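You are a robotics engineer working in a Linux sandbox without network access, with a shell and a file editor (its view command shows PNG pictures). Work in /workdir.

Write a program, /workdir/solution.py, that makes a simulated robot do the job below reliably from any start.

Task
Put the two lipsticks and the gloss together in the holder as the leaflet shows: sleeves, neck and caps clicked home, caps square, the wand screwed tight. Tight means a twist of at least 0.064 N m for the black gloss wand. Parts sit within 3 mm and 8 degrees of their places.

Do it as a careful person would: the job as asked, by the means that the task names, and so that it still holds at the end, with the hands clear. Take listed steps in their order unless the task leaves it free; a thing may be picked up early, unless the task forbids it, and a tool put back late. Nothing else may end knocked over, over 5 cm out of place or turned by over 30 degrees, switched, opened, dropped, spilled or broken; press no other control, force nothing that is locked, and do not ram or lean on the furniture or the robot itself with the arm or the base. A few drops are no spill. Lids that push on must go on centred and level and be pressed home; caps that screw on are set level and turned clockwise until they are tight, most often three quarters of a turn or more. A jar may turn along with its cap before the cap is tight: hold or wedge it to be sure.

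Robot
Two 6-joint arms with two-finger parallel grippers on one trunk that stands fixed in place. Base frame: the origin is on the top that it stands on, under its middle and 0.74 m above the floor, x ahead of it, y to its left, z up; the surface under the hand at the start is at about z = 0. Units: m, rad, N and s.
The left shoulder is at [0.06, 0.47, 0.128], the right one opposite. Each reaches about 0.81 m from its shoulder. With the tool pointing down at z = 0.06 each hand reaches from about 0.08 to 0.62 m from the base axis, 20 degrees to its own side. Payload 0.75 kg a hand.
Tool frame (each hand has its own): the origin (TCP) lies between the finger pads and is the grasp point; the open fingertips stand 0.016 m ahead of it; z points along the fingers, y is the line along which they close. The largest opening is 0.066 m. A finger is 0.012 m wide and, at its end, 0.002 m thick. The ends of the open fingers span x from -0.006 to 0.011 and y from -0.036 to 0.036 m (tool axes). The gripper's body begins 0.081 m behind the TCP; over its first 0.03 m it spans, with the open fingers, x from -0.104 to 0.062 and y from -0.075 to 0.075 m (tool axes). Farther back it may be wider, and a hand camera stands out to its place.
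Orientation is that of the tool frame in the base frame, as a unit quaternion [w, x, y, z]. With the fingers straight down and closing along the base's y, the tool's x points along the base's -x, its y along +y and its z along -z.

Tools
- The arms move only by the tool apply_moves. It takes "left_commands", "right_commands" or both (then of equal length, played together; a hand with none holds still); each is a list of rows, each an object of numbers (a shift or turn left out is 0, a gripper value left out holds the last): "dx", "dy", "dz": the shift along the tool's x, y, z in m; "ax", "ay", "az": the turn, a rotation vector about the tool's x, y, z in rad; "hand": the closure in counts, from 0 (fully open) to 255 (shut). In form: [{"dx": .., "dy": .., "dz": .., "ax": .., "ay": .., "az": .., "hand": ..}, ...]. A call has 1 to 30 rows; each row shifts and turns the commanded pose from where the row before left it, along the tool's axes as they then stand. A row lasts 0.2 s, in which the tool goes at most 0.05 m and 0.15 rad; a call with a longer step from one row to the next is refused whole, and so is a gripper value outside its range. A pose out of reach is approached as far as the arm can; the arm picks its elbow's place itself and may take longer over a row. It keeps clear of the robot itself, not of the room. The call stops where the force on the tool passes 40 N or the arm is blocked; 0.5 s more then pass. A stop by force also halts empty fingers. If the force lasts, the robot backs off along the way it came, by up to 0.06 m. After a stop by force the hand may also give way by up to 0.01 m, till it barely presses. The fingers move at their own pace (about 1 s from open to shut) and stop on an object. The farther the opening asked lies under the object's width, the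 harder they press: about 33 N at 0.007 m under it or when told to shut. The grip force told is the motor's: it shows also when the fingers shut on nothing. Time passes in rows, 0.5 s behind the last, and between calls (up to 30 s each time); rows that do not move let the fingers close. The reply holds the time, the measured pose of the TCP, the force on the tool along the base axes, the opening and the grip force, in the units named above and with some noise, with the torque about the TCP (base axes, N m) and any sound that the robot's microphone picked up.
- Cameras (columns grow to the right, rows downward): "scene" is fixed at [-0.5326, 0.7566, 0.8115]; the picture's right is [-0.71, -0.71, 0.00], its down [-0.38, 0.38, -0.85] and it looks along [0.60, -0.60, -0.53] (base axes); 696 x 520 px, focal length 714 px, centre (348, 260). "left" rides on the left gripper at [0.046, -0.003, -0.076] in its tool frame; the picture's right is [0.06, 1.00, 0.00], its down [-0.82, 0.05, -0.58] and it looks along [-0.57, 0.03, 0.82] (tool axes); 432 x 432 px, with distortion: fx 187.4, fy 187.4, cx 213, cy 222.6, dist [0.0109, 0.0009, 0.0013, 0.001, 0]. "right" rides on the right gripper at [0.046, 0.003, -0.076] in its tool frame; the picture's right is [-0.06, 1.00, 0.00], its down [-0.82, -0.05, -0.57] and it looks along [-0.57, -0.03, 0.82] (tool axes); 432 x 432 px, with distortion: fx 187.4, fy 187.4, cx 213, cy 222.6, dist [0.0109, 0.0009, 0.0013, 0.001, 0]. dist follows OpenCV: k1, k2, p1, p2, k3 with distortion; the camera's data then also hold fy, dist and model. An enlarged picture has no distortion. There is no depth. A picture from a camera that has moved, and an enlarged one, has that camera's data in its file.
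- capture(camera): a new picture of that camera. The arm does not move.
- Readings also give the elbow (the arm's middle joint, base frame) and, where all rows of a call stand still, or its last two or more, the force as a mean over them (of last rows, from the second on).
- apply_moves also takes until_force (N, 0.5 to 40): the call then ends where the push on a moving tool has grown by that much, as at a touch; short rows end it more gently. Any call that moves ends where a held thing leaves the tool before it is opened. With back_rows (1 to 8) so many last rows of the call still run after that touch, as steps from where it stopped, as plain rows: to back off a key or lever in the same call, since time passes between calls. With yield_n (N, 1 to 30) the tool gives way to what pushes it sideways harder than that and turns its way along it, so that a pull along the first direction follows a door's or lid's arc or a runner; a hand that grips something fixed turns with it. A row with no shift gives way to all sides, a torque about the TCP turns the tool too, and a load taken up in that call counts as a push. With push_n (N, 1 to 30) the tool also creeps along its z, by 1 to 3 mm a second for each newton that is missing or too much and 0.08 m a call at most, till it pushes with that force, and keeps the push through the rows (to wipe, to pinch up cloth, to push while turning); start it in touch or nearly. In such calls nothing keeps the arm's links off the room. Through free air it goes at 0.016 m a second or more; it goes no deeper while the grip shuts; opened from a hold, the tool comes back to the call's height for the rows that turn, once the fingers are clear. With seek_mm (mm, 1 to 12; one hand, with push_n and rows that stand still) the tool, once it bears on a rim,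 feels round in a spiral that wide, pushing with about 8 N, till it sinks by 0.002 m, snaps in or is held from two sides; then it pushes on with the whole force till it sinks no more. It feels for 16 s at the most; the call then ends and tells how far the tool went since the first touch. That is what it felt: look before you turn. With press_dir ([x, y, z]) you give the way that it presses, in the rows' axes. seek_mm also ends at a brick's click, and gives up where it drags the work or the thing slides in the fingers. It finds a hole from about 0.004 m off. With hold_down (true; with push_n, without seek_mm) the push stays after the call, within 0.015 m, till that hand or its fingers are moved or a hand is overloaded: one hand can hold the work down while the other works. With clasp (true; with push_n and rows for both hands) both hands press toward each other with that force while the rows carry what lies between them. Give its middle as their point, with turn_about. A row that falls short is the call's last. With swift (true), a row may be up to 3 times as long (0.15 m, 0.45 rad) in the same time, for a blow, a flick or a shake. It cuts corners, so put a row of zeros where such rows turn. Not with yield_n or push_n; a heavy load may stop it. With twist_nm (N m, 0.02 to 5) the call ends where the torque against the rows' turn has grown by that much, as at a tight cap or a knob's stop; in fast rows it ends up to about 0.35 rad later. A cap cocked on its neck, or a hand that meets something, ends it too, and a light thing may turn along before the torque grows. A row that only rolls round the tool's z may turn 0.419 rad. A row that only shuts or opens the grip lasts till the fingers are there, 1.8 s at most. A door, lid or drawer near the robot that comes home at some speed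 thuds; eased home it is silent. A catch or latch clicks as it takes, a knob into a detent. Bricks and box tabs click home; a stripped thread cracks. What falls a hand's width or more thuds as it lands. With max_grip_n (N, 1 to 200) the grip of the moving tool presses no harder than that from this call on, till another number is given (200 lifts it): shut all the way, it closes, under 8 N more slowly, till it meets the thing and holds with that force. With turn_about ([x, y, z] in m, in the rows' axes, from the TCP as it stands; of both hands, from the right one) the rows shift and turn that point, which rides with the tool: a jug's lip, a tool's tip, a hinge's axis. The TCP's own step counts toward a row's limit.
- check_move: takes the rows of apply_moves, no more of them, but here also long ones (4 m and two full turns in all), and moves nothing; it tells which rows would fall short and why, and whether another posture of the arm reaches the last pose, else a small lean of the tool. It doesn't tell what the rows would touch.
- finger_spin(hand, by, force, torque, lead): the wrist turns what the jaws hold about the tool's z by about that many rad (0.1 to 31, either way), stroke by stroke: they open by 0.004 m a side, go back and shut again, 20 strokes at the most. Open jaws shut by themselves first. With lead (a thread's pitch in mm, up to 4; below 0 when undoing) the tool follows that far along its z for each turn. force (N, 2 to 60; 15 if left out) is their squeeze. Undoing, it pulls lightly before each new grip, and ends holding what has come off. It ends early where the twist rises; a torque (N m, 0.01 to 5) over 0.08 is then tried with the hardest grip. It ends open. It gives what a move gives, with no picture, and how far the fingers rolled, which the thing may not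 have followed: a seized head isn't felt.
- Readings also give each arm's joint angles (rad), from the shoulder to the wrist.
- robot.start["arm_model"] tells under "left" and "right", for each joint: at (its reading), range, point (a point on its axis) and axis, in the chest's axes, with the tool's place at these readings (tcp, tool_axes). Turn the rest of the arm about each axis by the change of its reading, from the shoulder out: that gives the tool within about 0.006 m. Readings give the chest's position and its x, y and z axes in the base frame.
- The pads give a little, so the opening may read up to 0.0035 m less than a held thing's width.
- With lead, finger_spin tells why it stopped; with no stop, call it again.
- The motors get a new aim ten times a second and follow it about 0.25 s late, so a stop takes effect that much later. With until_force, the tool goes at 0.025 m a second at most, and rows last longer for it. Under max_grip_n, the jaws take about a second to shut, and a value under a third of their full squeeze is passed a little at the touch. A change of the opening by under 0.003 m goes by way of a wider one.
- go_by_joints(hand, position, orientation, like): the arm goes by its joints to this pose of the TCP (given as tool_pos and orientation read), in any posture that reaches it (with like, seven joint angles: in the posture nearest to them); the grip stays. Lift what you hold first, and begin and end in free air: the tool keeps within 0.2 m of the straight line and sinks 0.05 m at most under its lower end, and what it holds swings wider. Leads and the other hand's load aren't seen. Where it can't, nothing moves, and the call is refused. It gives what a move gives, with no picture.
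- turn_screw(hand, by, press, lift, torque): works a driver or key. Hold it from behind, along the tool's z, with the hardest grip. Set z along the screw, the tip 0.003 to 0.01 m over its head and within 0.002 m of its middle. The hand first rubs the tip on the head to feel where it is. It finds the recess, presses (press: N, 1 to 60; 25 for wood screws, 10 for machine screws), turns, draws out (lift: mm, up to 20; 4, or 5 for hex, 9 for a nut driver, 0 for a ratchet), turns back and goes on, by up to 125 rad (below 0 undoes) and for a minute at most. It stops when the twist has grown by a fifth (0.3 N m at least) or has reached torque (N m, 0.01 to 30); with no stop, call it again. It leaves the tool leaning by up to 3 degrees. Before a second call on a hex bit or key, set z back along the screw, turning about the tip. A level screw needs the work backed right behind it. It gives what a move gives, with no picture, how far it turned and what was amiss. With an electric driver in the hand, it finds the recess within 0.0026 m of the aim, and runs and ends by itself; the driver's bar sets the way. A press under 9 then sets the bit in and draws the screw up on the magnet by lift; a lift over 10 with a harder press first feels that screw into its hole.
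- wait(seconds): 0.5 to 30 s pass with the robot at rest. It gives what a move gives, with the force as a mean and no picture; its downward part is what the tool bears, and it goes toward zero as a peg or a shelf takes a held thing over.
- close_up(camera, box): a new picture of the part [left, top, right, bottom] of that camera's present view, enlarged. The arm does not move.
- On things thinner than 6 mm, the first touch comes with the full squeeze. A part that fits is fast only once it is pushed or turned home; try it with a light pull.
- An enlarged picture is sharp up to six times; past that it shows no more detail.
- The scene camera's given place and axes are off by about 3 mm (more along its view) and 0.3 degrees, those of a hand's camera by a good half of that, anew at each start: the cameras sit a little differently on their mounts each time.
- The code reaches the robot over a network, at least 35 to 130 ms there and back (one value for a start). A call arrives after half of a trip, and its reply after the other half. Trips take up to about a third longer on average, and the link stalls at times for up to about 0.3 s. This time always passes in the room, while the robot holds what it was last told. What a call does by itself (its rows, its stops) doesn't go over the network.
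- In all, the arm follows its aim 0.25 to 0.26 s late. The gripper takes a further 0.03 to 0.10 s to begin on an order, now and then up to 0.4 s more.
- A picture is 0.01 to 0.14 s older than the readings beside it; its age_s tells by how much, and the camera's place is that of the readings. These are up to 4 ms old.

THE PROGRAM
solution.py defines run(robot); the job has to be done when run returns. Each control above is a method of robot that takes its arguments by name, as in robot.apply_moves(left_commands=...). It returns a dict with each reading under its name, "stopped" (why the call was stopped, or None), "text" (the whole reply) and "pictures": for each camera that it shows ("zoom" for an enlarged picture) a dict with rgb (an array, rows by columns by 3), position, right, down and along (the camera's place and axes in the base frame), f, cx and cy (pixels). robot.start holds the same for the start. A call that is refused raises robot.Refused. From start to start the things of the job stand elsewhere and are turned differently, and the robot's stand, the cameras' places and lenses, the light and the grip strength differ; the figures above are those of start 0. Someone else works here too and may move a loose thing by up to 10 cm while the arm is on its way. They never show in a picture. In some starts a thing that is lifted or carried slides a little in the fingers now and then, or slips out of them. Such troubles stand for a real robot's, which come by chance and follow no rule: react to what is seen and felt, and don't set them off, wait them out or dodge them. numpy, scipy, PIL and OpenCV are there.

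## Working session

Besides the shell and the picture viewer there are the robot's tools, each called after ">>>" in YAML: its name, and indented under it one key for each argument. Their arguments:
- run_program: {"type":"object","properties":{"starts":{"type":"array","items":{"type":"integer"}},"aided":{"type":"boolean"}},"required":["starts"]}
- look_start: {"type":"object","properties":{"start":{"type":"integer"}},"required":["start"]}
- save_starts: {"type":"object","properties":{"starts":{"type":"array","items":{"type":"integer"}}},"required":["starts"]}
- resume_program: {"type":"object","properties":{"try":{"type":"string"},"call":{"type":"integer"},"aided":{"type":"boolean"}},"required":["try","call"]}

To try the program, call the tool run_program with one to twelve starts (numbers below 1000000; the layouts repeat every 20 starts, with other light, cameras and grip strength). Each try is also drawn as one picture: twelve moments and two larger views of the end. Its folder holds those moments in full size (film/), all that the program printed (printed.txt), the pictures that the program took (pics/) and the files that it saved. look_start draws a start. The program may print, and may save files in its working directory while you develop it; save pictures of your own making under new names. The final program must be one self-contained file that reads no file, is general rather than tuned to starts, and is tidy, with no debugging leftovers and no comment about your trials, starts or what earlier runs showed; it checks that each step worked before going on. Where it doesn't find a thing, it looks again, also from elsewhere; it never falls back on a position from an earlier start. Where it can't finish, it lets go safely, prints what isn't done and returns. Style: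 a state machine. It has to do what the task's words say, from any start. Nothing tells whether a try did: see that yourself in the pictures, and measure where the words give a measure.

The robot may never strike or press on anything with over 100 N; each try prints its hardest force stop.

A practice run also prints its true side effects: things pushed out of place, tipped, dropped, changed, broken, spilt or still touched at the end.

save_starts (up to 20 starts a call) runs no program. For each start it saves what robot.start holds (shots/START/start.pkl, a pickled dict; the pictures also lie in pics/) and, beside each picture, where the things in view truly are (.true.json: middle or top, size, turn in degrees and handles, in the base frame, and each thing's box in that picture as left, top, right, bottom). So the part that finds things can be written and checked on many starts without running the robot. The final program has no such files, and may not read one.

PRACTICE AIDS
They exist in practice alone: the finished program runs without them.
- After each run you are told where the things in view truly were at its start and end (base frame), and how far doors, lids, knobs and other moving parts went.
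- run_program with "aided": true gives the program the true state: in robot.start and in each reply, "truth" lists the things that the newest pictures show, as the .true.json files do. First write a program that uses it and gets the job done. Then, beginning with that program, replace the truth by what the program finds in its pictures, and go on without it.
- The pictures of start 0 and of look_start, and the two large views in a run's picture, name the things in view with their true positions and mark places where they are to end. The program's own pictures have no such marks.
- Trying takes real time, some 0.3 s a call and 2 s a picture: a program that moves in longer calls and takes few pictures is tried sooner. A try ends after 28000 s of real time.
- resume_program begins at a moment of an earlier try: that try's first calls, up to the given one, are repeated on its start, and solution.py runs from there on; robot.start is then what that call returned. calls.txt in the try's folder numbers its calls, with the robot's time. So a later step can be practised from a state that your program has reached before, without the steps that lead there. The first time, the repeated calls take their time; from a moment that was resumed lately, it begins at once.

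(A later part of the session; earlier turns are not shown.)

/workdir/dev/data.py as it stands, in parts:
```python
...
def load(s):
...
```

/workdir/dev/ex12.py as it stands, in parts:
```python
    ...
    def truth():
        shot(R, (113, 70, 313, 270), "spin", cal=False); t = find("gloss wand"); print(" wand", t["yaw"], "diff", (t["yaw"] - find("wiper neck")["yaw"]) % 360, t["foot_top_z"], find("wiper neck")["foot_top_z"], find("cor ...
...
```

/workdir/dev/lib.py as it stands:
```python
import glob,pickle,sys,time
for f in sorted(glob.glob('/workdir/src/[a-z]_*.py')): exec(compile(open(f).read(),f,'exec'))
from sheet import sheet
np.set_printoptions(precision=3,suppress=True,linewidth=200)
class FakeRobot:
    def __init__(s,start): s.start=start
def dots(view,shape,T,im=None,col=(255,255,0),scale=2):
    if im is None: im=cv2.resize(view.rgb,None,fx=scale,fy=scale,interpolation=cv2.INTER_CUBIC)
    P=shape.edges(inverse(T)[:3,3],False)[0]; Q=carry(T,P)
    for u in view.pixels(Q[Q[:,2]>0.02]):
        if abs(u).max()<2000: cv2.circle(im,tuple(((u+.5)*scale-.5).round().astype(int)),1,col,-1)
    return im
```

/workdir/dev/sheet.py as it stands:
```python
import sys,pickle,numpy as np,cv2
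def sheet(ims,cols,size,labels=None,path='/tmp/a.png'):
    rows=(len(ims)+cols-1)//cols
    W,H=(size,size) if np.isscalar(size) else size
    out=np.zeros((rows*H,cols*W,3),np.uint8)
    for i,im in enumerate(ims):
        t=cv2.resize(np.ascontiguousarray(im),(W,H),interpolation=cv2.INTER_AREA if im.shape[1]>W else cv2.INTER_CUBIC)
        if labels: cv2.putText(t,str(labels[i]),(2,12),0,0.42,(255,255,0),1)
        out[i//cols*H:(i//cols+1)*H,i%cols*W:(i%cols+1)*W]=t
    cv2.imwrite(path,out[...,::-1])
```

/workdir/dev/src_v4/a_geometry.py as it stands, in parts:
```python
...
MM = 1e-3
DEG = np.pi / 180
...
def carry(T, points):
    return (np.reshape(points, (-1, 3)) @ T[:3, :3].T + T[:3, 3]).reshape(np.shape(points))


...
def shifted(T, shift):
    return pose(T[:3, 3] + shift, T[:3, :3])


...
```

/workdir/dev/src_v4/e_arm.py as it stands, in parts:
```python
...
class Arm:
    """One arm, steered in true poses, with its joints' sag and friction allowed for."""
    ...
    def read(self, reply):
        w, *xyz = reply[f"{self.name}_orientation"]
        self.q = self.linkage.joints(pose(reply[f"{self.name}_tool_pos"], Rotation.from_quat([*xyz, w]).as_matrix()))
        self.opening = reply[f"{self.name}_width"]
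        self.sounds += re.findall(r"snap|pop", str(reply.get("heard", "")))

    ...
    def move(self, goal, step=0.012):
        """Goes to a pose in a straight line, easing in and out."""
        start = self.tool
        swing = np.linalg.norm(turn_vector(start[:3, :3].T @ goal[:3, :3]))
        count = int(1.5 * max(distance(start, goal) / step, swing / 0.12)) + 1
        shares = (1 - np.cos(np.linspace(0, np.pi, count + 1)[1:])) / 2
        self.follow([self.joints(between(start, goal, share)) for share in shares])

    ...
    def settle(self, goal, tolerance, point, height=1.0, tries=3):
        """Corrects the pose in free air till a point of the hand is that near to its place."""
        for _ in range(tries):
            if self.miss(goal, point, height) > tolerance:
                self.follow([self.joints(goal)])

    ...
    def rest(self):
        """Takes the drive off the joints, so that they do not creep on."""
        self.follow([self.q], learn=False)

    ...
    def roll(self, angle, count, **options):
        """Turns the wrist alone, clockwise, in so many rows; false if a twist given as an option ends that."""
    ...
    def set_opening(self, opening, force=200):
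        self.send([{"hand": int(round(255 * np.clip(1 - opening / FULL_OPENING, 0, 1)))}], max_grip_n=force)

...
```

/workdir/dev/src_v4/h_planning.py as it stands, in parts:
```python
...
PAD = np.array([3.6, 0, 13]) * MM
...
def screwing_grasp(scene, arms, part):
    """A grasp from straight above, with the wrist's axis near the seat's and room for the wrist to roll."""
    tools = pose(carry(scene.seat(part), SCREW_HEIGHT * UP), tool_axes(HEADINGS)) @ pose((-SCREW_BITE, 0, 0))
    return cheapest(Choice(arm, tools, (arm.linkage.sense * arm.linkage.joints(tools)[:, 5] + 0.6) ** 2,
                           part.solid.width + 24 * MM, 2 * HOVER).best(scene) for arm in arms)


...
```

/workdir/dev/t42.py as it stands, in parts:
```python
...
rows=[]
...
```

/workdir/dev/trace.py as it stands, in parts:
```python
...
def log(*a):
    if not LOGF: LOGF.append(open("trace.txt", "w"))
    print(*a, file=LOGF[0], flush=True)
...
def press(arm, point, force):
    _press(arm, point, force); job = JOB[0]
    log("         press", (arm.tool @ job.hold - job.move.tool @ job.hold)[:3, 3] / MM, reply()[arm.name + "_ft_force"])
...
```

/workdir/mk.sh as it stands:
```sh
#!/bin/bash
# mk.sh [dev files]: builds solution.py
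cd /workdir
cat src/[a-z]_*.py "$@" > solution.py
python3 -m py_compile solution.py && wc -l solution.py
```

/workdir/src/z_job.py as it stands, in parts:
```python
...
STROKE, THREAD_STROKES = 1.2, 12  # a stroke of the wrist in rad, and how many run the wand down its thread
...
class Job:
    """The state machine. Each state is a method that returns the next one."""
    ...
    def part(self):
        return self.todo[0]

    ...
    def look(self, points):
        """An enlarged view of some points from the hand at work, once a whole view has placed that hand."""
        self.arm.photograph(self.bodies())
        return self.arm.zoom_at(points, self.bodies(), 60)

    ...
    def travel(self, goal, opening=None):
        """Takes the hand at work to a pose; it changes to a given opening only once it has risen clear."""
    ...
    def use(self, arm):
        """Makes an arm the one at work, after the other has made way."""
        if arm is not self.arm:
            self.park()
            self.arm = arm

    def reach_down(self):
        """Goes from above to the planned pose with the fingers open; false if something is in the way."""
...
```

```bash
cd /workdir; sed -n '/choose wiper neck/,$p' runs/045_start455/trace.txt | grep -v -E "^END|settle|^  *move|travel" | cut -c1-200
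```

```text
[408 t561] choose wiper neck
[408 t561] inspect wiper neck
     refind True score 0.35 shift [-1.1 -1.  -1.2] [ 419.8 -355.8    7.5] tilt 105 | true tilt 105 err [-0.5  0.3 -0.5] agree [0 0 0]
     [ 420.8 -354.8    8.9] tilt 105 | true tilt 105 err [0.5 1.3 0.9] margin 35
[414 t576] choose wiper neck
     pick right c0.3 pad [ 422.3 -354.6    7.2] hd 8 tilt 15 roll 1 op 30 cpu 1
[414 t576] approach wiper neck
     refind True score 0.41 shift [-0.7 -0.8 -0.5] [ 420.1 -355.6    8.4] tilt 105 | true tilt 105 err [-0.3  0.6  0.4] agree [ 0  0 84]
     this way by 27
[419 t584] grasp wiper neck
     width 15.9
[425 t591] bring wiper neck
     to right c8.6 pad [148.1  60.9   7.4] hd 90 tilt -1 roll -0 op 26 | hold d[ 0.3 -0.   0.4] r[ 0.  -1.3 -0.1]
     held [143.   57.6  28.6] tilt 92 | true tilt 90 err [0.9 0.3 2.6] <<<
[429 t597] set_down wiper neck
         level 1.5 [ 0.2 -1.1  1. ] [2.6, 8.1, 12.7]
         level -3.0 [ 0.2 -1.   1.1] [1.0, -2.0, 12.4]
[440 t608] choose wiper neck
     pick left c0.2 pad [148.1  60.1   9.3] hd -90 tilt -35 roll 0 op 30 cpu 1
[440 t608] approach wiper neck
     refind True score 0.38 shift [ 0.3 -3.8  0.3] [148.4  55.3   9.3] tilt 85 | true tilt 105 err [ 0.3 -0.   1.3] agree [  0   0 100]
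     this way by 16
[445 t620] grasp wiper neck
     width 15.9
[450 t626] bring wiper neck
     to left c5.4 pad [ 389.1 -128.6   18.3] hd -90 tilt 55 roll -0 op 26 | hold d[ 3.2  0.1 -2.6] r[ 0.  22.1 -0. ]
     held [ 391.3 -130.4   42.6] tilt 22 | true tilt 21 err [ 0.2 -0.2  0.6]
[454 t631] bring wiper neck
     to left c8.6 pad [147.7  59.4  10. ] hd -75 tilt -14 roll 0 op 26 | hold d[-1.1  0.2 -0.4] r[-0.  -1.   0.1]
     held [147.5  60.2  27.3] tilt 90 | true tilt 90 err [ 0.5 -0.2  0.3]
[458 t638] set_down wiper neck
         level -3.0 [-0.1  0.1 -0.8] [-1.0, -2.9, 13.3]
[465 t646] choose wiper neck
     pick left c0.2 pad [147.8  60.1   9.3] hd -75 tilt -35 roll 2 op 30 cpu 0
[465 t646] approach wiper neck
     refind True score 0.35 shift [ 0.1 -2.2 -0.3] [148.2  57.    8.8] tilt 83 | true tilt 105 err [0.2 0.5 0.8] agree [10  0 98]
     this way by 11
[470 t651] grasp wiper neck
     width 15.5
[477 t658] bring wiper neck
     to left c5.4 pad [ 389.  -129.1   18.3] hd -90 tilt 55 roll -0 op 26 | hold d[ 3.1  0.1 -1.5] r[-0.1 22.   0.2]
     held [ 389.6 -129.2   33.2] tilt 22 | true tilt 22 err [-0.4  0.   0.2]
[481 t664] bring wiper neck
     to left c8.6 pad [148.6  56.3  12.3] hd -75 tilt -12 roll -0 op 26 | hold d[1.5 0.  1.6] r[ 0.   0.8 -0. ]
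     held [146.4  65.1  28.1] tilt 91 | true tilt 91 err [ 0.6 -0.3  1.1]
[485 t670] set_down wiper neck
         level 1.5 [ 0.  -2.3  2.4] [-0.5, 1.6, 3.0]
         level -3.0 [ 0.7 -2.9 -1.3] [-0.2, -2.3, 7.5]
[496 t682] choose wiper neck
     pick left c0.3 pad [147.7  60.2   9.3] hd -75 tilt -35 roll -3 op 30 cpu 1
[496 t682] approach wiper neck
     refind False score 0.35 shift [ 2.2 -8.3  0.2] [150.2  50.8   9.3] tilt 80 | true tilt 105 err [ 0.2 -0.6  1.3] agree [ 20   0 100]
[501 t686] survey wiper neck
     wiper neck [149.6  51.5   8.8] tilt 105 | true tilt 105 err [-0.4 -0.   0.8] margin 25 rival 
     gloss wand [ 379.8 -224.4   60.1] tilt 0 | true tilt 0 err [ 0.3 -0.2  0.1] margin 0  socket
     leaflet [168.7  -0.    0. ] board [298.3  -9.7   5.8 288.6  -9.7   5.8] cpu 24
[548 t747] choose wiper neck
[548 t747] inspect wiper neck
     refind True score 0.39 shift [ 0.3 -0.8  0.2] [149.9  50.7   9. ] tilt 105 | true tilt 105 err [-0.1 -0.8  1. ] agree [30  0  0]
     [149.6  51.5   8.9] tilt 105 | true tilt 105 err [-0.4 -0.   0.9] margin 49
[552 t771] choose wiper neck
     pick right c1.5 pad [149.3  52.5   9. ] hd -75 tilt -40 roll 1 op 30 cpu 1
[552 t771] approach wiper neck
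     refind True score 0.50 shift [-0.3 -0.5  0. ] [149.3  51.    8.9] tilt 105 | true tilt 105 err [-0.7 -0.5  0.9] agree [ 15   0 100]
     this way by 22
[558 t783] grasp wiper neck
     width 15.7
[564 t791] bring wiper neck
     to right c6.5 pad [ 310.2 -260.    17.3] hd 150 tilt 65 roll -0 op 26 | hold d[-0.6 -0.1 -0.3] r[-0.  0.  0.]
     held [ 311.6 -260.    37.1] tilt 0 | true tilt 0 err [-0.1  0.6  0.1]
[569 t803] set_down wiper neck
         level -3.0 [-1.2 -0.2 -0.1] [-15.2, -7.0, 13.5]
[574 t809] choose wiper neck
     pick right c0.0 pad [ 309.8 -259.6   26.5] hd 42 tilt 0 roll 0 op 24 cpu 0
[574 t809] approach wiper neck
     refind True score 0.50 shift [-0.5 -0.3  0.2] [ 309.2 -259.9   19.2] tilt 0 | true tilt 0 err [0.4 0.7 0.2] agree [ 30   0 100]
     this way by -0
[579 t818] grasp wiper neck
     width 12.5
[582 t823] bring wiper neck
     to right c0.0 pad [288.2 -67.9  93.6] hd 10 tilt 2 roll -0 op 20 | hold d[ 0.4  0.1 -0.3] r[-0.   2.1  0. ]
     held [290.5 -66.1 105.9] tilt 2 | true tilt 0 err [-0.2 -0.4 -0.1]
[586 t826] insert wiper neck
         level 6.0 [0.4 0.2 7.6] [1.4, 1.9, 4.6]
         level 1.5 [0.6 0.4 3.6] [1.4, 1.3, 4.4]
   #593 apply_moves stopped: None heard: snap
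         level -3.0 [-0.2 -0.3 -0.2] [3.7, 5.3, 9.1]
[593 t833] press wiper neck
[593 t833] check wiper neck
     refind True score 0.47 shift [0.5 0.1 0.4] [289.4 -67.6  87.4] tilt 0 | true tilt 0 err [0.7 0.1 0.4] agree [ 0 80 43] [86 88  0]
[599 t836] advance wiper neck
[599 t836] choose gloss wand
     pick right c0.0 pad [ 379.7 -224.3   89.1] hd 34 tilt 0 roll -0 op 31 cpu 0
[599 t836] approach gloss wand
     refind True score 0.53 shift [ 0.4  0.1 -1.1] [ 380.1 -224.1   58.9] tilt 0 | true tilt 0 err [ 0.5  0.1 -1.1] agree [ 45   0 100]
[603 t840] grasp gloss wand
         out 4.5 [0.6 0.4 5. ] [-0.3, 0.2, -6.5]
         out 9.0 [ 0.5  0.4 10.4] [-0.7, 0.1, -7.1]
         out 13.5 [ 0.4 -0.1 14.8] [-0.9, -0.2, -6.4]
         out 18.0 [-0.3 -0.4 19.6] [-0.4, 0.3, -6.6]
         out 22.5 [-0.5 -0.5 23. ] [-0.4, 0.2, -6.4]
         out 27.0 [-0.5 -0.9 27.7] [-0.7, 0.2, -7.0]
         out 31.5 [-0.5 -0.8 32.5] [-0.5, -0.9, -7.0]
         out 36.0 [-0.2 -0.5 33.8] [0.5, -0.6, -6.6]
         out 40.5 [ 0.2 -0.  41.4] [-1.0, -0.6, -6.6]
         out 45.0 [-0.9 -0.8 46. ] [1.0, 0.2, -6.4]
         out 49.5 [-0.8 -0.7 48. ] [-4.6, -1.9, -5.5]
         out 54.0 [-2.5 -1.9 54.3] [-0.5, 0.2, -6.4]
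         out 58.5 [-2.  -1.8 56.3] [-7.0, -5.0, -3.2]
         out 63.0 [-1.5 -1.2 59.8] [-7.7, -6.5, -4.8]
         out 67.5 [-1.4 -1.2 64. ] [-1.8, -1.7, -6.6]
         out 72.0 [-2.3  0.4 71.6] [-0.2, -1.4, -6.5]
         out 76.5 [-2.1 -0.3 74.8] [-8.9, -6.8, -5.8]
     width 17.6
[626 t860] bring gloss wand
     to right c0.0 pad [289.8 -67.8 111.7] hd 10 tilt 0 roll -0 op 27 | hold d[-0.2  0.6 -0.8] r[-0.3 -0.2  0. ]
     held [287.3 -68.8 154.5] tilt 0 | true tilt 0 err [ 0.6 -0.1 -0.5]
[630 t863] insert gloss wand
         level 57.0 [ 0.5  1.5 57.4] [1.6, 3.3, 5.1]
         level 52.5 [ 0.4  1.6 53.7] [0.6, 2.2, 5.0]
         level 48.0 [ 0.7  2.1 49.4] [0.7, 2.6, 3.8]
         level 43.5 [ 0.5  1.2 46.1] [3.2, 6.4, 5.3]
         level 39.0 [ 1.3  1.7 41. ] [2.5, 4.9, 3.3]
         level 34.5 [ 1.4  2.2 37.9] [1.1, 1.0, 5.3]
         level 30.0 [ 1.   2.1 33.2] [1.3, 4.1, 5.3]
[643 t875] feed gloss wand
         level 28.0 [ 1.   1.8 32.4] [0.5, 2.6, 4.3]
         level 23.5 [ 0.9  2.  26.4] [2.0, 2.8, 4.9]
         level 19.0 [ 1.1  2.3 22.3] [2.1, 2.1, 4.3]
         level 14.5 [ 1.7  3.2 17. ] [1.2, 3.3, 4.8]
         level 10.0 [ 2.6  2.6 15.6] [7.9, 12.8, 2.2]
[649 t879] check gloss wand
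     refind True score 0.41 shift [1.3 0.3 2.3] [290.2 -67.2  84.3] tilt 0 | true tilt 7 err [ 0.6  0.5 -2.7] <<< agree [ 0 94 53] [86 90  0]
     thread wand [0.8 0.  5. ] t7 y43.0 neck [-0.2  0.   0. ] t0 y-41.0 diff 84
[655 t883] screw gloss wand
       stroke 1 {} True [ 0.2 -0.6  0.9]
       stroke 2 {} True [ 0.4 -0.2  2.1]
       stroke 3 {} True [ 0.8 -0.7  2.4]
       stroke 4 {} True [ 1.4  0.  -1.8]
       stroke 5 {} True [ 1.3 -0.8  1.6]
       stroke 6 {} True [ 0.3 -1.3  0.3]
       stroke 7 {} True [-0.2 -0.6  0.3]
       stroke 8 {} True [-0.4 -1.3  0.9]
       stroke 9 {} True [ 0.8  0.  -0.4]
       stroke 10 {} True [0.9 0.2 0.6]
       stroke 11 {} True [1.3 0.2 1.5]
       stroke 12 {} True [0.6 0.4 1.9]
   #733 apply_moves stopped: stopped in row 6 (right hand): the torque grew by the amount asked; the commanded pose is now the measured one heard: None
       stroke 13 {'twist_nm': 0.066} False [ 1.1 -0.3  2.1]
       stroke 14 {} True [-1.   0.2  1.6]
     refind True score 0.65 shift [-1.2 -0.8 -5.7] [289.  -68.2  78.6] tilt 0 | true tilt 0 err [ 0.3 -0.5  0.6] agree [  0  90 100] [86 88  0]
     thread wand [-0.3  0.  -4. ] t0 y-139.0 neck [-0.3  0.   0. ] t0 y-94.0 diff 315
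[746 t997] advance gloss wand
[746 t997] choose 
[746 t997] finish 
calls 748 cpu 163.095188049
```

```bash
cd /workdir; cat > dev/t43.py <<'E'
from lib import *
run,a,b=sys.argv[1],int(sys.argv[2]),int(sys.argv[3])
r=glob.glob(f'/workdir/runs/{run[:3]}_start{run[4:]}')[0]
C=pickle.load(open(r+'/calls.pkl','rb')); SN=pickle.load(open(r+'/snaps.pkl','rb'))
np.set_printoptions(precision=2,suppress=True,linewidth=250)
q0=None
for k in range(a-1,b):
    n,kw,rep=C['calls'][k]
    if n!='apply_moves': print(k+1,n); continue
    side='left' if 'left_commands' in kw else 'right'; rows=kw[side+'_commands']
    tot={key:sum(x.get(key,0) for x in rows) for key in ('dx','dy','dz','az')}
    what='hand %d'%rows[0]['hand'] if 'hand' in rows[0] else 'd %s az %.0f'%(np.array([tot['dx'],tot['dy'],tot['dz']])/MM,tot['az']/DEG)
    T={t['name']:t for t in rep.get('truth') or []}; w,nk=T.get('black gloss wand'),T.get('white wiper neck')
    q=np.array(rep[side+'_joint angles'])[[0,1,3,4,5,6]]/DEG
    if q0 is None: q0=q
    print(k+1,what.ljust(32),np.array(rep[side+'_tool_pos'])*1000,'dq',(q-q0).round(1),'F',rep[side+'_ft_force'],'w%.1f'%(rep[side+'_width']*1e3),w and (w['centre'],w['tilt'],w['yaw']),nk and (nk['centre'][2],nk['yaw']),rep.get('heard') or '')
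E
cd dev; python3 t43.py 045/457 432 462
```

```text
432 close_up
433 d [-4.89 -4.35 13.55] az -0      [294.8 -68.8 163.3] dq [0. 0. 0. 0. 0. 0.] F [-5.8, -10.9, -3.6] w43.4 ([0.29, -0.068, 0.082], 0, 66.0) (0.087, -91.0) 
434 d [-1.    3.46 40.08] az -0      [295.7 -66.3 128. ] dq [ 0.   1.1  5.1  0.  -6.7 -0.2] F [0.9, 3.1, 4.3] w43.4 ([0.29, -0.068, 0.082], 0, 66.0) (0.087, -91.0) 
435 d [  2.66   0.41 -10.2 ] az 0    [293.8 -69.5 126. ] dq [ 0.   1.1  5.5  0.1 -6.2 -0.1] F [4.8, 8.9, 1.0] w43.4 ([0.29, -0.068, 0.082], 0, 66.0) (0.087, -91.0) 
436 d [-4.53 -2.7  -3.77] az -0      [295.1 -67.3 127.7] dq [ 0.   1.1  5.1  0.2 -6.4 -0.1] F [-2.9, -4.8, -2.5] w43.4 ([0.29, -0.068, 0.082], 0, 66.0) (0.087, -91.0) 
437 d [3.74 2.36 2.65] az -0         [294.5 -68.5 125.2] dq [ 0.   1.1  5.7  0.2 -6.8 -0.1] F [5.7, 10.8, 1.7] w43.4 ([0.29, -0.068, 0.082], 0, 66.0) (0.087, -91.0) 
438 d [-1.57 -0.48  0.67] az 0       [294.4 -68.7 125. ] dq [ 0.   1.   5.8  0.2 -6.8 -0.1] F [0.5, 4.2, -0.4] w43.4 ([0.29, -0.068, 0.082], 0, 66.0) (0.087, -91.0) 
439 hand 255                         [294.6 -68.6 125.3] dq [ 0.   1.   5.7  0.2 -6.8 -0.1] F [-0.1, -2.1, -0.1] w17.7 ([0.29, -0.068, 0.082], 0, 66.0) (0.087, -91.0) 
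440 d [0. 0. 0.] az 69               [294.8 -68.8 125.7] dq [ 0.   1.   5.6  0.1 -6.7 68. ] F [-1.4, -4.9, 0.5] w17.7 ([0.289, -0.067, 0.083], 0, -2.0) (0.088, -93.0) 
441 hand 89                          [294.8 -68.7 125.9] dq [ 0.   1.   5.6  0.1 -6.7 68.5] F [-0.7, -2.6, -2.9] w43.0 ([0.29, -0.068, 0.082], 0, -1.0) (0.087, -92.0) 
442 d [0. 0. 0.] az -69              [294.7 -68.3 126.3] dq [ 0.   1.   5.5  0.2 -6.7  0.3] F [-1.1, -1.8, -2.1] w43.0 ([0.29, -0.068, 0.082], 0, -1.0) (0.087, -92.0) 
443 d [-0.15 -0.25 -1.11] az 0       [295.3 -67.4 127.3] dq [ 0.   1.   5.3  0.2 -6.7  0.1] F [-3.6, -6.9, -5.4] w43.0 ([0.29, -0.068, 0.082], 0, -1.0) (0.087, -92.0) 
444 hand 255                         [295.4 -67.3 127.6] dq [ 0.   1.   5.3  0.2 -6.7  0. ] F [0.2, 1.9, 0.5] w18.0 ([0.29, -0.068, 0.082], 0, -1.0) (0.087, -92.0) 
445 d [0. 0. 0.] az 69               [296.5 -68.4 127.5] dq [-0.2  1.   5.3  0.1 -6.6 68.3] F [3.1, 4.9, 1.3] w17.8 ([0.29, -0.067, 0.082], 0, -69.0) (0.088, -92.0) 
446 hand 89                          [296.1 -68.1 127.6] dq [-0.1  1.   5.3  0.1 -6.6 69. ] F [1.0, 1.1, -0.1] w42.9 ([0.29, -0.068, 0.081], 0, -69.0) (0.087, -92.0) 
447 d [0. 0. 0.] az -69              [295.1 -67.4 127.9] dq [ 0.   1.   5.3  0.3 -6.6  0.6] F [2.1, 4.6, 2.3] w42.9 ([0.29, -0.068, 0.081], 0, -69.0) (0.087, -92.0) 
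448 d [-0.84 -0.45 -1.62] az 0       [295.1 -67.3 128. ] dq [ 0.   1.   5.3  0.3 -6.6  0.3] F [-3.4, -5.0, -3.3] w42.9 ([0.29, -0.068, 0.081], 0, -69.0) (0.087, -92.0) 
449 hand 255                         [294.9 -67.  128.5] dq [ 0.   0.9  5.2  0.3 -6.6  0.3] F [-2.5, -5.2, -0.4] w17.6 ([0.29, -0.068, 0.082], 0, -69.0) (0.087, -92.0) 
450 d [0. 0. 0.] az 69               [296.3 -67.3 129. ] dq [-0.1  0.9  5.1  0.2 -6.6 68.4] F [0.8, 0.2, 1.6] w17.6 ([0.289, -0.066, 0.082], 0, -137.0) (0.088, -110.0) pop
451 hand 89                          [296.3 -67.  129.1] dq [-0.1  0.9  5.1  0.2 -6.7 69.2] F [2.0, 1.7, -0.5] w42.6 ([0.29, -0.068, 0.082], 0, -139.0) (0.088, -111.0) 
452 d [0. 0. 0.] az -69              [295.8 -66.6 129.2] dq [-0.1  0.9  5.1  0.3 -6.7  0.4] F [-1.1, -1.2, -3.1] w42.6 ([0.29, -0.068, 0.082], 0, -139.0) (0.088, -111.0) 
453 d [ 2.16  2.87 12.41] az -1      [294.  -68.7 125.3] dq [ 0.1  1.4  5.1  0.  -5.9 -0.1] F [-5.8, -10.5, -2.2] w42.6 ([0.29, -0.068, 0.082], 0, -139.0) (0.088, -111.0) 
454 d [  0.25  -3.31 -20.04] az 0    [295.2 -66.3 128. ] dq [ 0.1  1.   5.1  0.1 -6.7 -0.1] F [6.1, 11.9, 0.6] w42.6 ([0.29, -0.068, 0.082], 0, -139.0) (0.088, -111.0) 
455 d [ 1.74  1.82 14.43] az 0       [295.4 -66.5 128.2] dq [ 0.   1.   5.1  0.2 -6.6 -0.2] F [1.5, 4.5, 1.3] w42.6 ([0.29, -0.068, 0.082], 0, -139.0) (0.088, -111.0) 
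456 d [-3.22 -1.08 -7.69] az -0      [295.6 -65.9 129.4] dq [ 0.   1.   4.9  0.3 -6.6 -0.2] F [-3.6, -6.6, -4.2] w42.6 ([0.29, -0.068, 0.082], 0, -139.0) (0.088, -111.0) 
457 hand 255                         [295.7 -65.6 129.9] dq [ 0.   1.   4.8  0.3 -6.6 -0.2] F [-2.7, -3.1, 0.1] w17.7 ([0.291, -0.068, 0.083], 1, -139.0) (0.088, -111.0) 
458 d [0. 0. 0.] az 69               [296.8 -65.7 130.2] dq [-0.1  1.   4.8  0.1 -6.7 67.9] F [2.2, 4.5, 1.6] w17.7 ([0.288, -0.065, 0.083], 1, 153.0) (0.089, -179.0) 
459 hand 89                          [296.8 -65.8 130.2] dq [-0.1  1.   4.8  0.1 -6.7 68.5] F [4.3, 6.2, 1.2] w42.7 ([0.29, -0.068, 0.082], 0, 154.0) (0.088, -178.0) 
460 d [0. 0. 0.] az -69              [296.1 -65.4 130. ] dq [-0.1  1.   4.8  0.3 -6.7  0.5] F [4.1, 8.9, 2.1] w42.7 ([0.29, -0.068, 0.082], 0, 154.0) (0.088, -178.0) 
461 d [ 3.47  2.42 12.81] az -0      [295.3 -67.9 127.7] dq [-0.1  1.   5.3  0.1 -6.6 -0.2] F [0.2, 0.3, 3.5] w42.7 ([0.29, -0.068, 0.082], 0, 154.0) (0.088, -178.0) 
462 d [ -1.46  -2.05 -12.03] az 0    [295.3 -68.2 127.1] dq [-0.1  1.   5.4  0.1 -6.6 -0.2] F [-0.7, -2.0, -1.6] w42.7 ([0.29, -0.068, 0.082], 0, 154.0) (0.088, -178.0) 
```

```bash
cd /workdir; cat dev/mkthaw.py; ls dev/*.py | tr '\n' ' '; cat > dev/exp_screw.py <<'E'


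# ---- experiment: strokes with the hand set off on purpose
VARIANTS = [(15, 0), (15, 6), (5, 0), (5, 6)]
def exp_screw(job):
    job.move = screwing_grasp(job.scene, job.arms, job.part)
    job.use(job.move.arm); job.travel(job.move.hover, job.move.opening); job.look(job.part.hull); job.reach_down()
    arm = job.arm
    def tr():
        w, n = job.robot.truth["black gloss wand"], job.robot.truth["white wiper neck"]
        return np.array(w["centre"]) * 1000, w["tilt"], w["yaw"], n["centre"][2] * 1000, n["yaw"]
    def one(goal, squeeze, push, sign, up=0):
        arm.settle(goal, 0.8 * MM, PAD, height=0.4); arm.rest()
        off = (arm.tool - job.move.tool)[:3, 3] / MM
        arm.set_opening(0, squeeze); a = tr(); w = arm.opening
        point = carry(arm.tool, PAD)
        if push + up: arm.press(point, push + up)
        n = len(job.sounds)
        arm.roll(sign * STROKE, 4); b = tr()
        popped = "pop" in job.sounds[n:]
        if sign > 0: log("  V", squeeze, push, "off", off, "->", (arm.tool - job.move.tool)[:3, 3] / MM, "w%.1f" % (w / MM), "wand", b[0], "t", b[1], "turned", (a[2] - b[2]) % 360, "neck z", b[3], "turned", (a[4] - b[4] + 20) % 360 - 20, "POP" * popped)
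        if job.sounds[-1:] == ["pop"]:
            arm.set_opening(0, 15)
            for k in range(6):
                arm.press(point, 4)
                if job.sounds[-1:] != ["pop"]: break
            log("     repress", k + 1, job.sounds[-1:], (arm.tool - job.move.tool)[:3, 3] / MM)
        arm.rest(); arm.set_opening(job.move.opening)
        arm.roll(-sign * STROKE, 4)
    offs = [(0, 0), (2, 0), (0, 2), (-2, 0), (0, -2), (2, 2), (-2, 2), (2, -2)]
    for squeeze, push in VARIANTS:
        for o in offs: one(shifted(job.move.tool, np.r_[o, 0] * MM), squeeze, push, 1, -3)
        for o in offs: one(job.move.tool, 5, 0, -1)
Job.screw = exp_screw
_p = Arm.press
Arm.press = _press
E
python3 dev/mkthaw.py 045_start457 428 && ./mk.sh dev/trace.py dev/blob.py dev/exp_screw.py
```

```text
"""mkthaw.py RUN CALL [STATE]: writes dev/blob.py; build with ./mk.sh dev/trace.py dev/blob.py and resume at that call"""
import sys,pickle,zlib,base64,os,numpy as np
run,call=sys.argv[1],int(sys.argv[2])
D=pickle.load(open(f'/workdir/runs/{run}/calls.pkl','rb'))
st=dict(D['start']); st.pop('truth',None); st['pictures']={k:dict(p,rgb=np.zeros((432,432,3),np.uint8)) for k,p in st['pictures'].items()}
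S=[s for s in pickle.load(open(f'/workdir/runs/{run}/snaps.pkl','rb')) if s['call']==call and s['state'] in (sys.argv[3:] or [s['state']])][0]; print(S['state'],S['todo'][0])
S['clutter']=S['clutter'][0],S['clutter'][1].clip(-0.05,0.05).astype(np.float16)
open('/workdir/dev/blob.py','w').write('\nBLOB = %r\n'%base64.b64encode(zlib.compress(pickle.dumps(dict(start=st,snap=S)))).decode())
dev/an1.py dev/an2.py dev/an3.py dev/an4.py dev/an5.py dev/base0.py dev/base17.py dev/blob.py dev/calls.py dev/data.py dev/dumps.py dev/ed.py dev/ex1.py dev/ex10.py dev/ex11.py dev/ex12.py dev/ex13.py dev/ex2.py dev/ex20.py dev/ex21.py dev/ex22.py dev/ex23.py dev/ex24.py dev/ex25.py dev/ex26.py dev/ex27.py dev/ex3.py dev/ex4.py dev/ex5.py dev/ex6.py dev/ex7.py dev/ex8.py dev/ex9.py dev/ins.py dev/j1.py dev/j2.py dev/j3.py dev/j4.py dev/j5.py dev/j6.py dev/lib.py dev/mkthaw.py dev/mkways.py dev/notes.py dev/plot.py dev/rect.py dev/replay.py dev/sheet.py dev/strokes.py dev/t1.py dev/t10.py dev/t11.py dev/t12.py dev/t13.py dev/t14.py dev/t15.py dev/t16.py dev/t17.py dev/t18.py dev/t19.py dev/t2.py dev/t20.py dev/t21.py dev/t22.py dev/t23.py dev/t24.py dev/t25.py dev/t26.py dev/t27.py dev/t28.py dev/t29.py dev/t3.py dev/t30.py dev/t31.py dev/t32.py dev/t33.py dev/t34.py dev/t35.py dev/t36.py dev/t4.py dev/t40.py dev/t41.py dev/t42.py dev/t43.py dev/t5.py dev/t6.py dev/t7.py dev/t8.py dev/t9.py dev/thaw.py dev/trace.py dev/vis0.py dev/xbase.py screw gloss wand
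2331 solution.py
```

>>> resume_program:
  try: "045_start457"
  call: 428
  aided: true

```text
start 457: the program ran to its end; ended at 1134 s after 515 calls; force stops 0; side effects: none; picture: runs/046_start457/film.png
truly, at the start (base frame, m): garnet lipstick case middle [0.154, 0.286, 0.012], turned -157.0 degrees; garnet lipstick bullet middle [0.406, -0.077, 0.026], turned -122.0 degrees; petal lipstick case middle [0.187, 0.073, 0.02], turned 154.0 degrees; petal lipstick bullet middle [0.376, -0.074, 0.026], turned 178.0 degrees; coral gloss tube middle [0.143, -0.012, 0.033], turned 81.0 degrees; gold twist sleeve middle [0.461, 0.235, 0.024], turned -44.0 degrees; garnet lipstick cap middle [0.253, 0.209, 0.034], turned 49.0 degrees; silver twist sleeve middle [0.403, 0.297, 0.024], turned 50.0 degrees; petal lipstick cap middle [0.197, 0.001, 0.034], turned -96.0 degrees; white wiper neck middle [0.373, 0.038, 0.019], turned -33.0 degrees; black gloss wand middle [0.38, -0.225, 0.06], turned 90.0 degrees; steel lipstick holder middle [0.29, -0.01, 0.019], turned -90.0 degrees; green work board middle [0.3, -0.01, 0.035], turned -90.0 degrees; lip set leaflet middle [0.555, -0.049, 0.133], turned -92.0 degrees
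truly, at the end (base frame, m): garnet lipstick case middle [0.29, 0.048, 0.03], turned -90.0 degrees; garnet lipstick bullet middle [0.29, 0.049, 0.07], turned -150.0 degrees; petal lipstick case middle [0.29, -0.01, 0.03], turned 90.0 degrees; petal lipstick bullet middle [0.29, -0.01, 0.07], turned 140.0 degrees; coral gloss tube middle [0.29, -0.067, 0.051], turned 0.0 degrees; gold twist sleeve middle [0.29, 0.048, 0.048], turned -40.0 degrees; garnet lipstick cap middle [0.29, 0.048, 0.069], turned 89.0 degrees; silver twist sleeve middle [0.29, -0.01, 0.048], turned 70.0 degrees; petal lipstick cap middle [0.29, -0.01, 0.068], turned 179.0 degrees; white wiper neck middle [0.29, -0.067, 0.088], turned -97.0 degrees; black gloss wand middle [0.29, -0.067, 0.083], turned 54.0 degrees; steel lipstick holder middle [0.29, -0.01, 0.019], turned -90.0 degrees; green work board middle [0.3, -0.01, 0.035], turned -90.0 degrees; lip set leaflet middle [0.555, -0.049, 0.133], turned -92.0 degrees; white wash cloth middle [0.255, -0.442, 0.019]
Not done: gloss wand.
```

```bash
cd /workdir; grep -E "  V|repress|Trace|Error|stopped: s" runs/046*/trace.txt | cut -c1-200
```

```text
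  V 15 0 off [ 0.5 -0.5  0.6] -> [ 2.2 -0.6  1.7] w17.8 wand [291. -67.  84.] t 0 turned 68.0 neck z 89.0 turned 68.0 
  V 15 0 off [ 2.  -0.4 -1.3] -> [ 3.3 -0.4 -0.2] w18.0 wand [292. -67.  85.] t 1 turned 69.0 neck z 89.0 turned 68.0 
  V 15 0 off [-0.2  2.5  1.1] -> [1.7 1.9 1.3] w17.7 wand [288. -66.  84.] t 0 turned 68.0 neck z 89.0 turned 68.0 
  V 15 0 off [-2.2  0.  -0.4] -> [-1.   0.4  0.9] w17.5 wand [288. -67.  85.] t 2 turned 69.0 neck z 90.0 turned 68.0 
  V 15 0 off [ 0.4 -2.1 -0.8] -> [ 1.  -2.2 -0.1] w17.7 wand [291. -68.  84.] t 0 turned 69.0 neck z 89.0 turned 68.0 
  V 15 0 off [1.8 1.9 0.9] -> [3.2 2.  1.4] w17.8 wand [290. -65.  84.] t 1 turned 68.0 neck z 89.0 turned 69.0 
  V 15 0 off [-2.6  1.4  0.2] -> [-2.2  1.1  2.1] w17.8 wand [285. -67.  85.] t 2 turned 68.0 neck z 90.0 turned 68.0 
  V 15 0 off [ 1.8 -2.1 -0.4] -> [ 2.8 -2.4  0.5] w17.8 wand [293. -68.  84.] t 1 turned 69.0 neck z 89.0 turned 69.0 
  V 15 6 off [ 0.3 -0.6 -2.5] -> [-0.1 -1.6 -2.8] w17.5 wand [289. -68.  83.] t 0 turned 68.0 neck z 88.0 turned 68.0 
  V 15 6 off [ 1.7 -0.3 -0.2] -> [ 1.5 -0.2 -0.2] w17.9 wand [290. -67.  84.] t 1 turned 68.0 neck z 89.0 turned 68.0 
  V 15 6 off [-0.2  1.8 -0.8] -> [-0.2  1.1 -0.6] w17.9 wand [287. -66.  83.] t 0 turned 69.0 neck z 88.0 turned 68.0 
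  V 15 6 off [-2.3 -0.9 -2. ] -> [-2.9 -1.3 -1.5] w17.8 wand [287. -69.  84.] t 1 turned 68.0 neck z 89.0 turned 69.0 
  V 15 6 off [-0.1 -2.2  0.6] -> [-1.1 -2.3  0.4] w17.9 wand [289. -69.  83.] t 0 turned 68.0 neck z 88.0 turned 68.0 
  V 15 6 off [ 2.4  1.9 -0.5] -> [ 2.2  1.4 -0.4] w17.5 wand [289. -66.  83.] t 1 turned 69.0 neck z 88.0 turned 68.0 
  V 15 6 off [-1.2  1.1 -0.6] -> [-0.7  0.8 -1. ] w17.5 wand [287. -67.  83.] t 1 turned 68.0 neck z 88.0 turned 69.0 
  V 15 6 off [ 2.9 -2.  -0.4] -> [ 2.3 -2.1 -1.8] w18.1 wand [293. -67.  84.] t 2 turned 68.0 neck z 88.0 turned 68.0 
  V 5 0 off [-0.3 -0.3 -0.9] -> [ 0.5  0.2 -0.6] w18.0 wand [290. -67.  84.] t 1 turned 69.0 neck z 88.0 turned 68.0 
  V 5 0 off [ 2.1  0.1 -0.3] -> [3.  0.7 0. ] w18.6 wand [291. -66.  84.] t 1 turned 68.0 neck z 89.0 turned 68.0 
  V 5 0 off [0.2 2.8 0.2] -> [1.4 3.  1.4] w18.0 wand [287. -64.  84.] t 1 turned 68.0 neck z 89.0 turned 68.0 
  V 5 0 off [-1.7  0.3  2. ] -> [-1.3  0.7  2.8] w18.0 wand [287. -67.  84.] t 1 turned 68.0 neck z 89.0 turned 68.0 
  V 5 0 off [ 0.4 -2.2  0.1] -> [ 0.8 -1.8  1.6] w18.2 wand [291. -68.  85.] t 1 turned 68.0 neck z 90.0 turned 69.0 
  V 5 0 off [ 2.3  3.  -0.4] -> [3.7 2.9 0.5] w17.8 wand [290. -65.  84.] t 1 turned 68.0 neck z 89.0 turned 68.0 
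  V 5 0 off [-2.8  1.4  1. ] -> [-1.7  1.6  1.5] w18.0 wand [286. -67.  84.] t 2 turned 69.0 neck z 89.0 turned 68.0 
  V 5 0 off [ 2.4 -2.1 -0.5] -> [ 3.2 -1.8  0.8] w18.6 wand [294. -67.  84.] t 1 turned 68.0 neck z 89.0 turned 68.0 
  V 5 6 off [0.4 0.2 1.1] -> [ 0.2 -0.1  0.9] w18.2 wand [289. -67.  83.] t 0 turned 68.0 neck z 88.0 turned 69.0 
  V 5 6 off [1.7 0.2 0.7] -> [ 2.  -0.2 -0.1] w18.5 wand [290. -67.  83.] t 1 turned 68.0 neck z 88.0 turned 68.0 
  V 5 6 off [ 0.   1.1 -0. ] -> [-0.3  0.5  0.4] w18.1 wand [288. -67.  84.] t 0 turned 69.0 neck z 88.0 turned 68.0 
  V 5 6 off [-2.1  0.6 -0.3] -> [-2.   0.  -0.3] w18.5 wand [287. -68.  84.] t 1 turned 68.0 neck z 89.0 turned 69.0 
  V 5 6 off [ 0.3 -3.3  0.2] -> [-1.  -2.6  0.3] w18.1 wand [291. -68.  83.] t 0 turned 68.0 neck z 88.0 turned 68.0 
  V 5 6 off [1.6 2.5 0.5] -> [1.7 2.2 0.1] w18.2 wand [288. -65.  83.] t 1 turned 68.0 neck z 88.0 turned 68.0 
  V 5 6 off [-2.   1.6  0.4] -> [-2.2  0.9  0.2] w18.2 wand [285. -67.  83.] t 1 turned 69.0 neck z 88.0 turned 69.0 
  V 5 6 off [ 2.4 -1.6  0.3] -> [ 1.6 -1.5  0.2] w18.0 wand [292. -67.  83.] t 1 turned 69.0 neck z 88.0 turned 68.0 
```

```bash
cd /workdir; head -12 runs/046*/trace.txt | cut -c1-200; grep -c heard runs/046*/trace.txt; cd dev; sed -i 's/^r=glob.*/r=glob.glob(f"\/workdir\/runs\/{run[:3]}_start{run[4:]}")[0]/' t43.py; python3 t43.py 046/457 1 22 | cut -c1-220
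```

```text
        travel 0 [ 1.1  3.5 -3.4] [  0.2  -0.4 -79.6]
        travel 15 [-2.  -2.7 -1.9] [ 1.1  0.1 -0.5]
        settle 1 [ 0.3  0.3 -0.1] [ 0.3 -0.3  0.1]
        move 7 [1.  0.1 1.9] [ 0.2 -0.1 -0.2]
        settle 1 [1.1 0.  1.7] [ 0.1 -0.2  0. ]
        settle 1 [ 0.8 -0.2  1.1] [ 0.1 -0.2 -0. ]
        settle 1 [ 0.6 -0.7 -1.4] [ 0.  -0.1 -0. ]
        settle 1 [-0.3 -0.2 -0.1] [ 0.1  0.2 -0.1]
  V 15 0 off [ 0.5 -0.5  0.6] -> [ 2.2 -0.6  1.7] w17.8 wand [291. -67.  84.] t 0 turned 68.0 neck z 89.0 turned 68.0 
        settle 1 [1.4 0.8 1.5] [ 0.2 -0.1  0.3]
        settle 1 [ 0.3 -0.1 -1. ] [-0.1 -0.  -0.2]
  V 15 0 off [ 2.  -0.4 -1.3] -> [ 3.3 -0.4 -0.2] w18.0 wand [292. -67.  85.] t 1 turned 69.0 neck z 89.0 turned 68.0 
0
1 hand 89                          [298.7 -70.4 159.1] dq [0. 0. 0. 0. 0. 0.] F [0.9, 0.8, -6.2] w42.8 ([0.29, -0.068, 0.083], 0, 67.0) (0.088, -83.0) 
2 d [7.27 3.33 0.14] az -80        [292.9 -71.5 160.7] dq [  0.2  -0.5   0.4   0.8   0.6 -79.4] F [7.6, 14.0, 1.4] w42.8 ([0.29, -0.068, 0.083], 0, 67.0) (0.088, -83.0) 
3 close_up
4 close_up
5 d [-6.44 -4.54 12.44] az -0      [295.1 -68.1 162.9] dq [  0.5   0.7  -1.9   0.1   2.1 -79.5] F [-7.2, -12.2, -4.2] w42.8 ([0.29, -0.068, 0.083], 0, 67.0) (0.088, -83.0) 
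6 d [ 0.4   2.33 39.73] az -0      [295.8 -68.1 128.8] dq [  0.4   1.8   2.9   0.1  -3.6 -79.5] F [0.8, 1.3, 4.4] w42.8 ([0.29, -0.068, 0.083], 0, 67.0) (0.088, -83.0) 
7 d [-0.46  1.35 -2.7 ] az -0      [295.9 -68.2 128.6] dq [  0.4   1.8   3.    0.   -3.6 -79.6] F [0.4, 0.9, 2.4] w42.8 ([0.29, -0.068, 0.083], 0, 67.0) (0.088, -83.0) 
8 d [ 0.07  0.35 -1.2 ] az 0       [295.6 -68.4 128. ] dq [  0.4   1.8   3.1   0.   -3.6 -79.6] F [0.5, 3.6, 2.9] w42.8 ([0.29, -0.068, 0.083], 0, 67.0) (0.088, -83.0) 
9 d [-0.18 -0.06  2.54] az -0      [295.4 -68.9 125.5] dq [  0.4   1.8   3.5   0.   -4.  -79.6] F [2.2, 3.4, 4.1] w42.8 ([0.29, -0.068, 0.083], 0, 67.0) (0.088, -83.0) 
10 d [-1.42 -1.09 -8.98] az 0       [294.5 -68.4 126.8] dq [  0.4   1.8   3.3   0.3  -3.7 -79.6] F [-4.9, -7.2, -3.5] w42.8 ([0.29, -0.068, 0.083], 0, 67.0) (0.088, -83.0) 
11 d [ 1.64 -0.6  -1.39] az 0       [295.3 -68.7 127.4] dq [  0.3   1.8   3.2   0.3  -3.6 -79.7] F [0.5, 1.3, -0.4] w42.8 ([0.29, -0.068, 0.083], 0, 67.0) (0.088, -83.0) 
12 hand 255                         [295.8 -68.9 127.6] dq [  0.3   1.8   3.2   0.3  -3.6 -79.7] F [-1.0, 0.5, -0.4] w17.8 ([0.291, -0.068, 0.084], 0, 67.0) (0.088, -83.0) 
13 d [-0.36 -0.99 -3.58] az 0       [296.2 -69.1 127.5] dq [  0.3   1.8   3.2   0.2  -3.6 -79.7] F [2.8, 5.5, 0.3] w17.8 ([0.291, -0.068, 0.084], 0, 67.0) (0.089, -83.0) 
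14 d [0. 0. 0.] az 69               [296.9 -68.8 128.6] dq [  0.3   1.8   3.    0.   -3.6 -11.5] F [-1.8, -3.5, -3.0] w17.8 ([0.291, -0.067, 0.084], 0, -1.0) (0.089, -151.0) 
15 d [-1.2  -1.42  1.92] az -1      [297.6 -69.1 128.7] dq [  0.2   1.8   3.    0.   -3.6 -11.3] F [-2.1, -3.5, -2.9] w17.8 ([0.292, -0.067, 0.085], 0, -1.0) (0.09, -151.0) 
16 hand 89                          [297.8 -69.  129. ] dq [  0.2   1.8   2.9   0.   -3.6 -11.3] F [-2.9, -3.6, -2.9] w42.8 ([0.29, -0.068, 0.083], 0, 1.0) (0.088, -150.0) 
17 d [0. 0. 0.] az -69              [298.  -69.5 129.3] dq [  0.2   1.8   2.9  -0.1  -3.5 -79.9] F [-1.3, -2.5, -2.0] w42.8 ([0.29, -0.068, 0.083], 0, 1.0) (0.088, -150.0) 
18 d [-3.18  1.43  9.29] az 0       [298.1 -67.5 128.4] dq [  0.2   2.2   2.5   0.1  -3.5 -80.1] F [-6.6, -12.6, -3.2] w42.8 ([0.29, -0.068, 0.083], 0, 1.0) (0.088, -150.0) 
19 d [ 3.64  0.98 -9.45] az 0       [297.1 -68.3 125.9] dq [  0.3   2.2   2.9   0.1  -3.6 -79.6] F [7.3, 12.3, 0.9] w42.8 ([0.29, -0.068, 0.083], 0, 1.0) (0.088, -150.0) 
20 d [-0.38 -1.48  3.71] az 0       [296.8 -68.6 125.6] dq [  0.3   2.2   3.    0.1  -3.6 -79.6] F [0.6, 1.0, -1.3] w42.8 ([0.29, -0.068, 0.083], 0, 1.0) (0.088, -150.0) 
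21 hand 255                         [297.  -68.5 125.9] dq [  0.3   2.2   2.9   0.1  -3.6 -79.6] F [0.4, 0.5, 0.0] w18.0 ([0.292, -0.068, 0.084], 1, 1.0) (0.089, -150.0) 
22 d [-0.33 -1.04 -3.59] az 0       [297.2 -68.6 126.1] dq [  0.3   2.2   2.9   0.   -3.6 -79.6] F [-1.9, -3.7, -4.4] w18.0 ([0.292, -0.068, 0.084], 1, 1.0) (0.089, -150.0) 
```

```bash
cd /workdir; python3 - <<'E'
s=open('dev/exp_screw.py').read()
s=s.replace('''    offs = [''','''    job.sounds.append("pop"); one(job.move.tool, 15, 0, 1)
    offs = [''')
open('dev/exp_screw.py','w').write(s)
E
./mk.sh dev/trace.py dev/blob.py dev/exp_screw.py
```

```text
2332 solution.py
```

>>> resume_program:
  try: "045_start457"
  call: 428
  aided: true

```text
start 457: the program ran to its end; ended at 1401 s after 873 calls; force stops 0; side effects: gloss wand is still touched; picture: runs/047_start457/film.png
truly, at the start (base frame, m): garnet lipstick case middle [0.154, 0.286, 0.012], turned -157.0 degrees; garnet lipstick bullet middle [0.406, -0.077, 0.026], turned -122.0 degrees; petal lipstick case middle [0.187, 0.073, 0.02], turned 154.0 degrees; petal lipstick bullet middle [0.376, -0.074, 0.026], turned 178.0 degrees; coral gloss tube middle [0.143, -0.012, 0.033], turned 81.0 degrees; gold twist sleeve middle [0.461, 0.235, 0.024], turned -44.0 degrees; garnet lipstick cap middle [0.253, 0.209, 0.034], turned 49.0 degrees; silver twist sleeve middle [0.403, 0.297, 0.024], turned 50.0 degrees; petal lipstick cap middle [0.197, 0.001, 0.034], turned -96.0 degrees; white wiper neck middle [0.373, 0.038, 0.019], turned -33.0 degrees; black gloss wand middle [0.38, -0.225, 0.06], turned 90.0 degrees; steel lipstick holder middle [0.29, -0.01, 0.019], turned -90.0 degrees; green work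 board middle [0.3, -0.01, 0.035], turned -90.0 degrees; lip set leaflet middle [0.555, -0.049, 0.133], turned -92.0 degrees
truly, at the end (base frame, m): garnet lipstick case middle [0.29, 0.049, 0.03], turned -90.0 degrees; petal lipstick case middle [0.289, -0.01, 0.03], turned 90.0 degrees; coral gloss tube middle [0.289, -0.067, 0.051], turned 0.0 degrees; garnet lipstick cap middle [0.289, 0.049, 0.069], turned 89.0 degrees; petal lipstick cap middle [0.289, -0.01, 0.068], turned 179.0 degrees; white wiper neck middle [0.289, -0.067, 0.087], turned -9.0 degrees; black gloss wand middle [0.289, -0.067, 0.081], turned 65.0 degrees; steel lipstick holder middle [0.289, -0.009, 0.019], turned -90.0 degrees; green work board middle [0.3, -0.01, 0.035], turned -90.0 degrees; lip set leaflet middle [0.555, -0.049, 0.133], turned -92.0 degrees; white wash cloth middle [0.255, -0.442, 0.019]
abort
```

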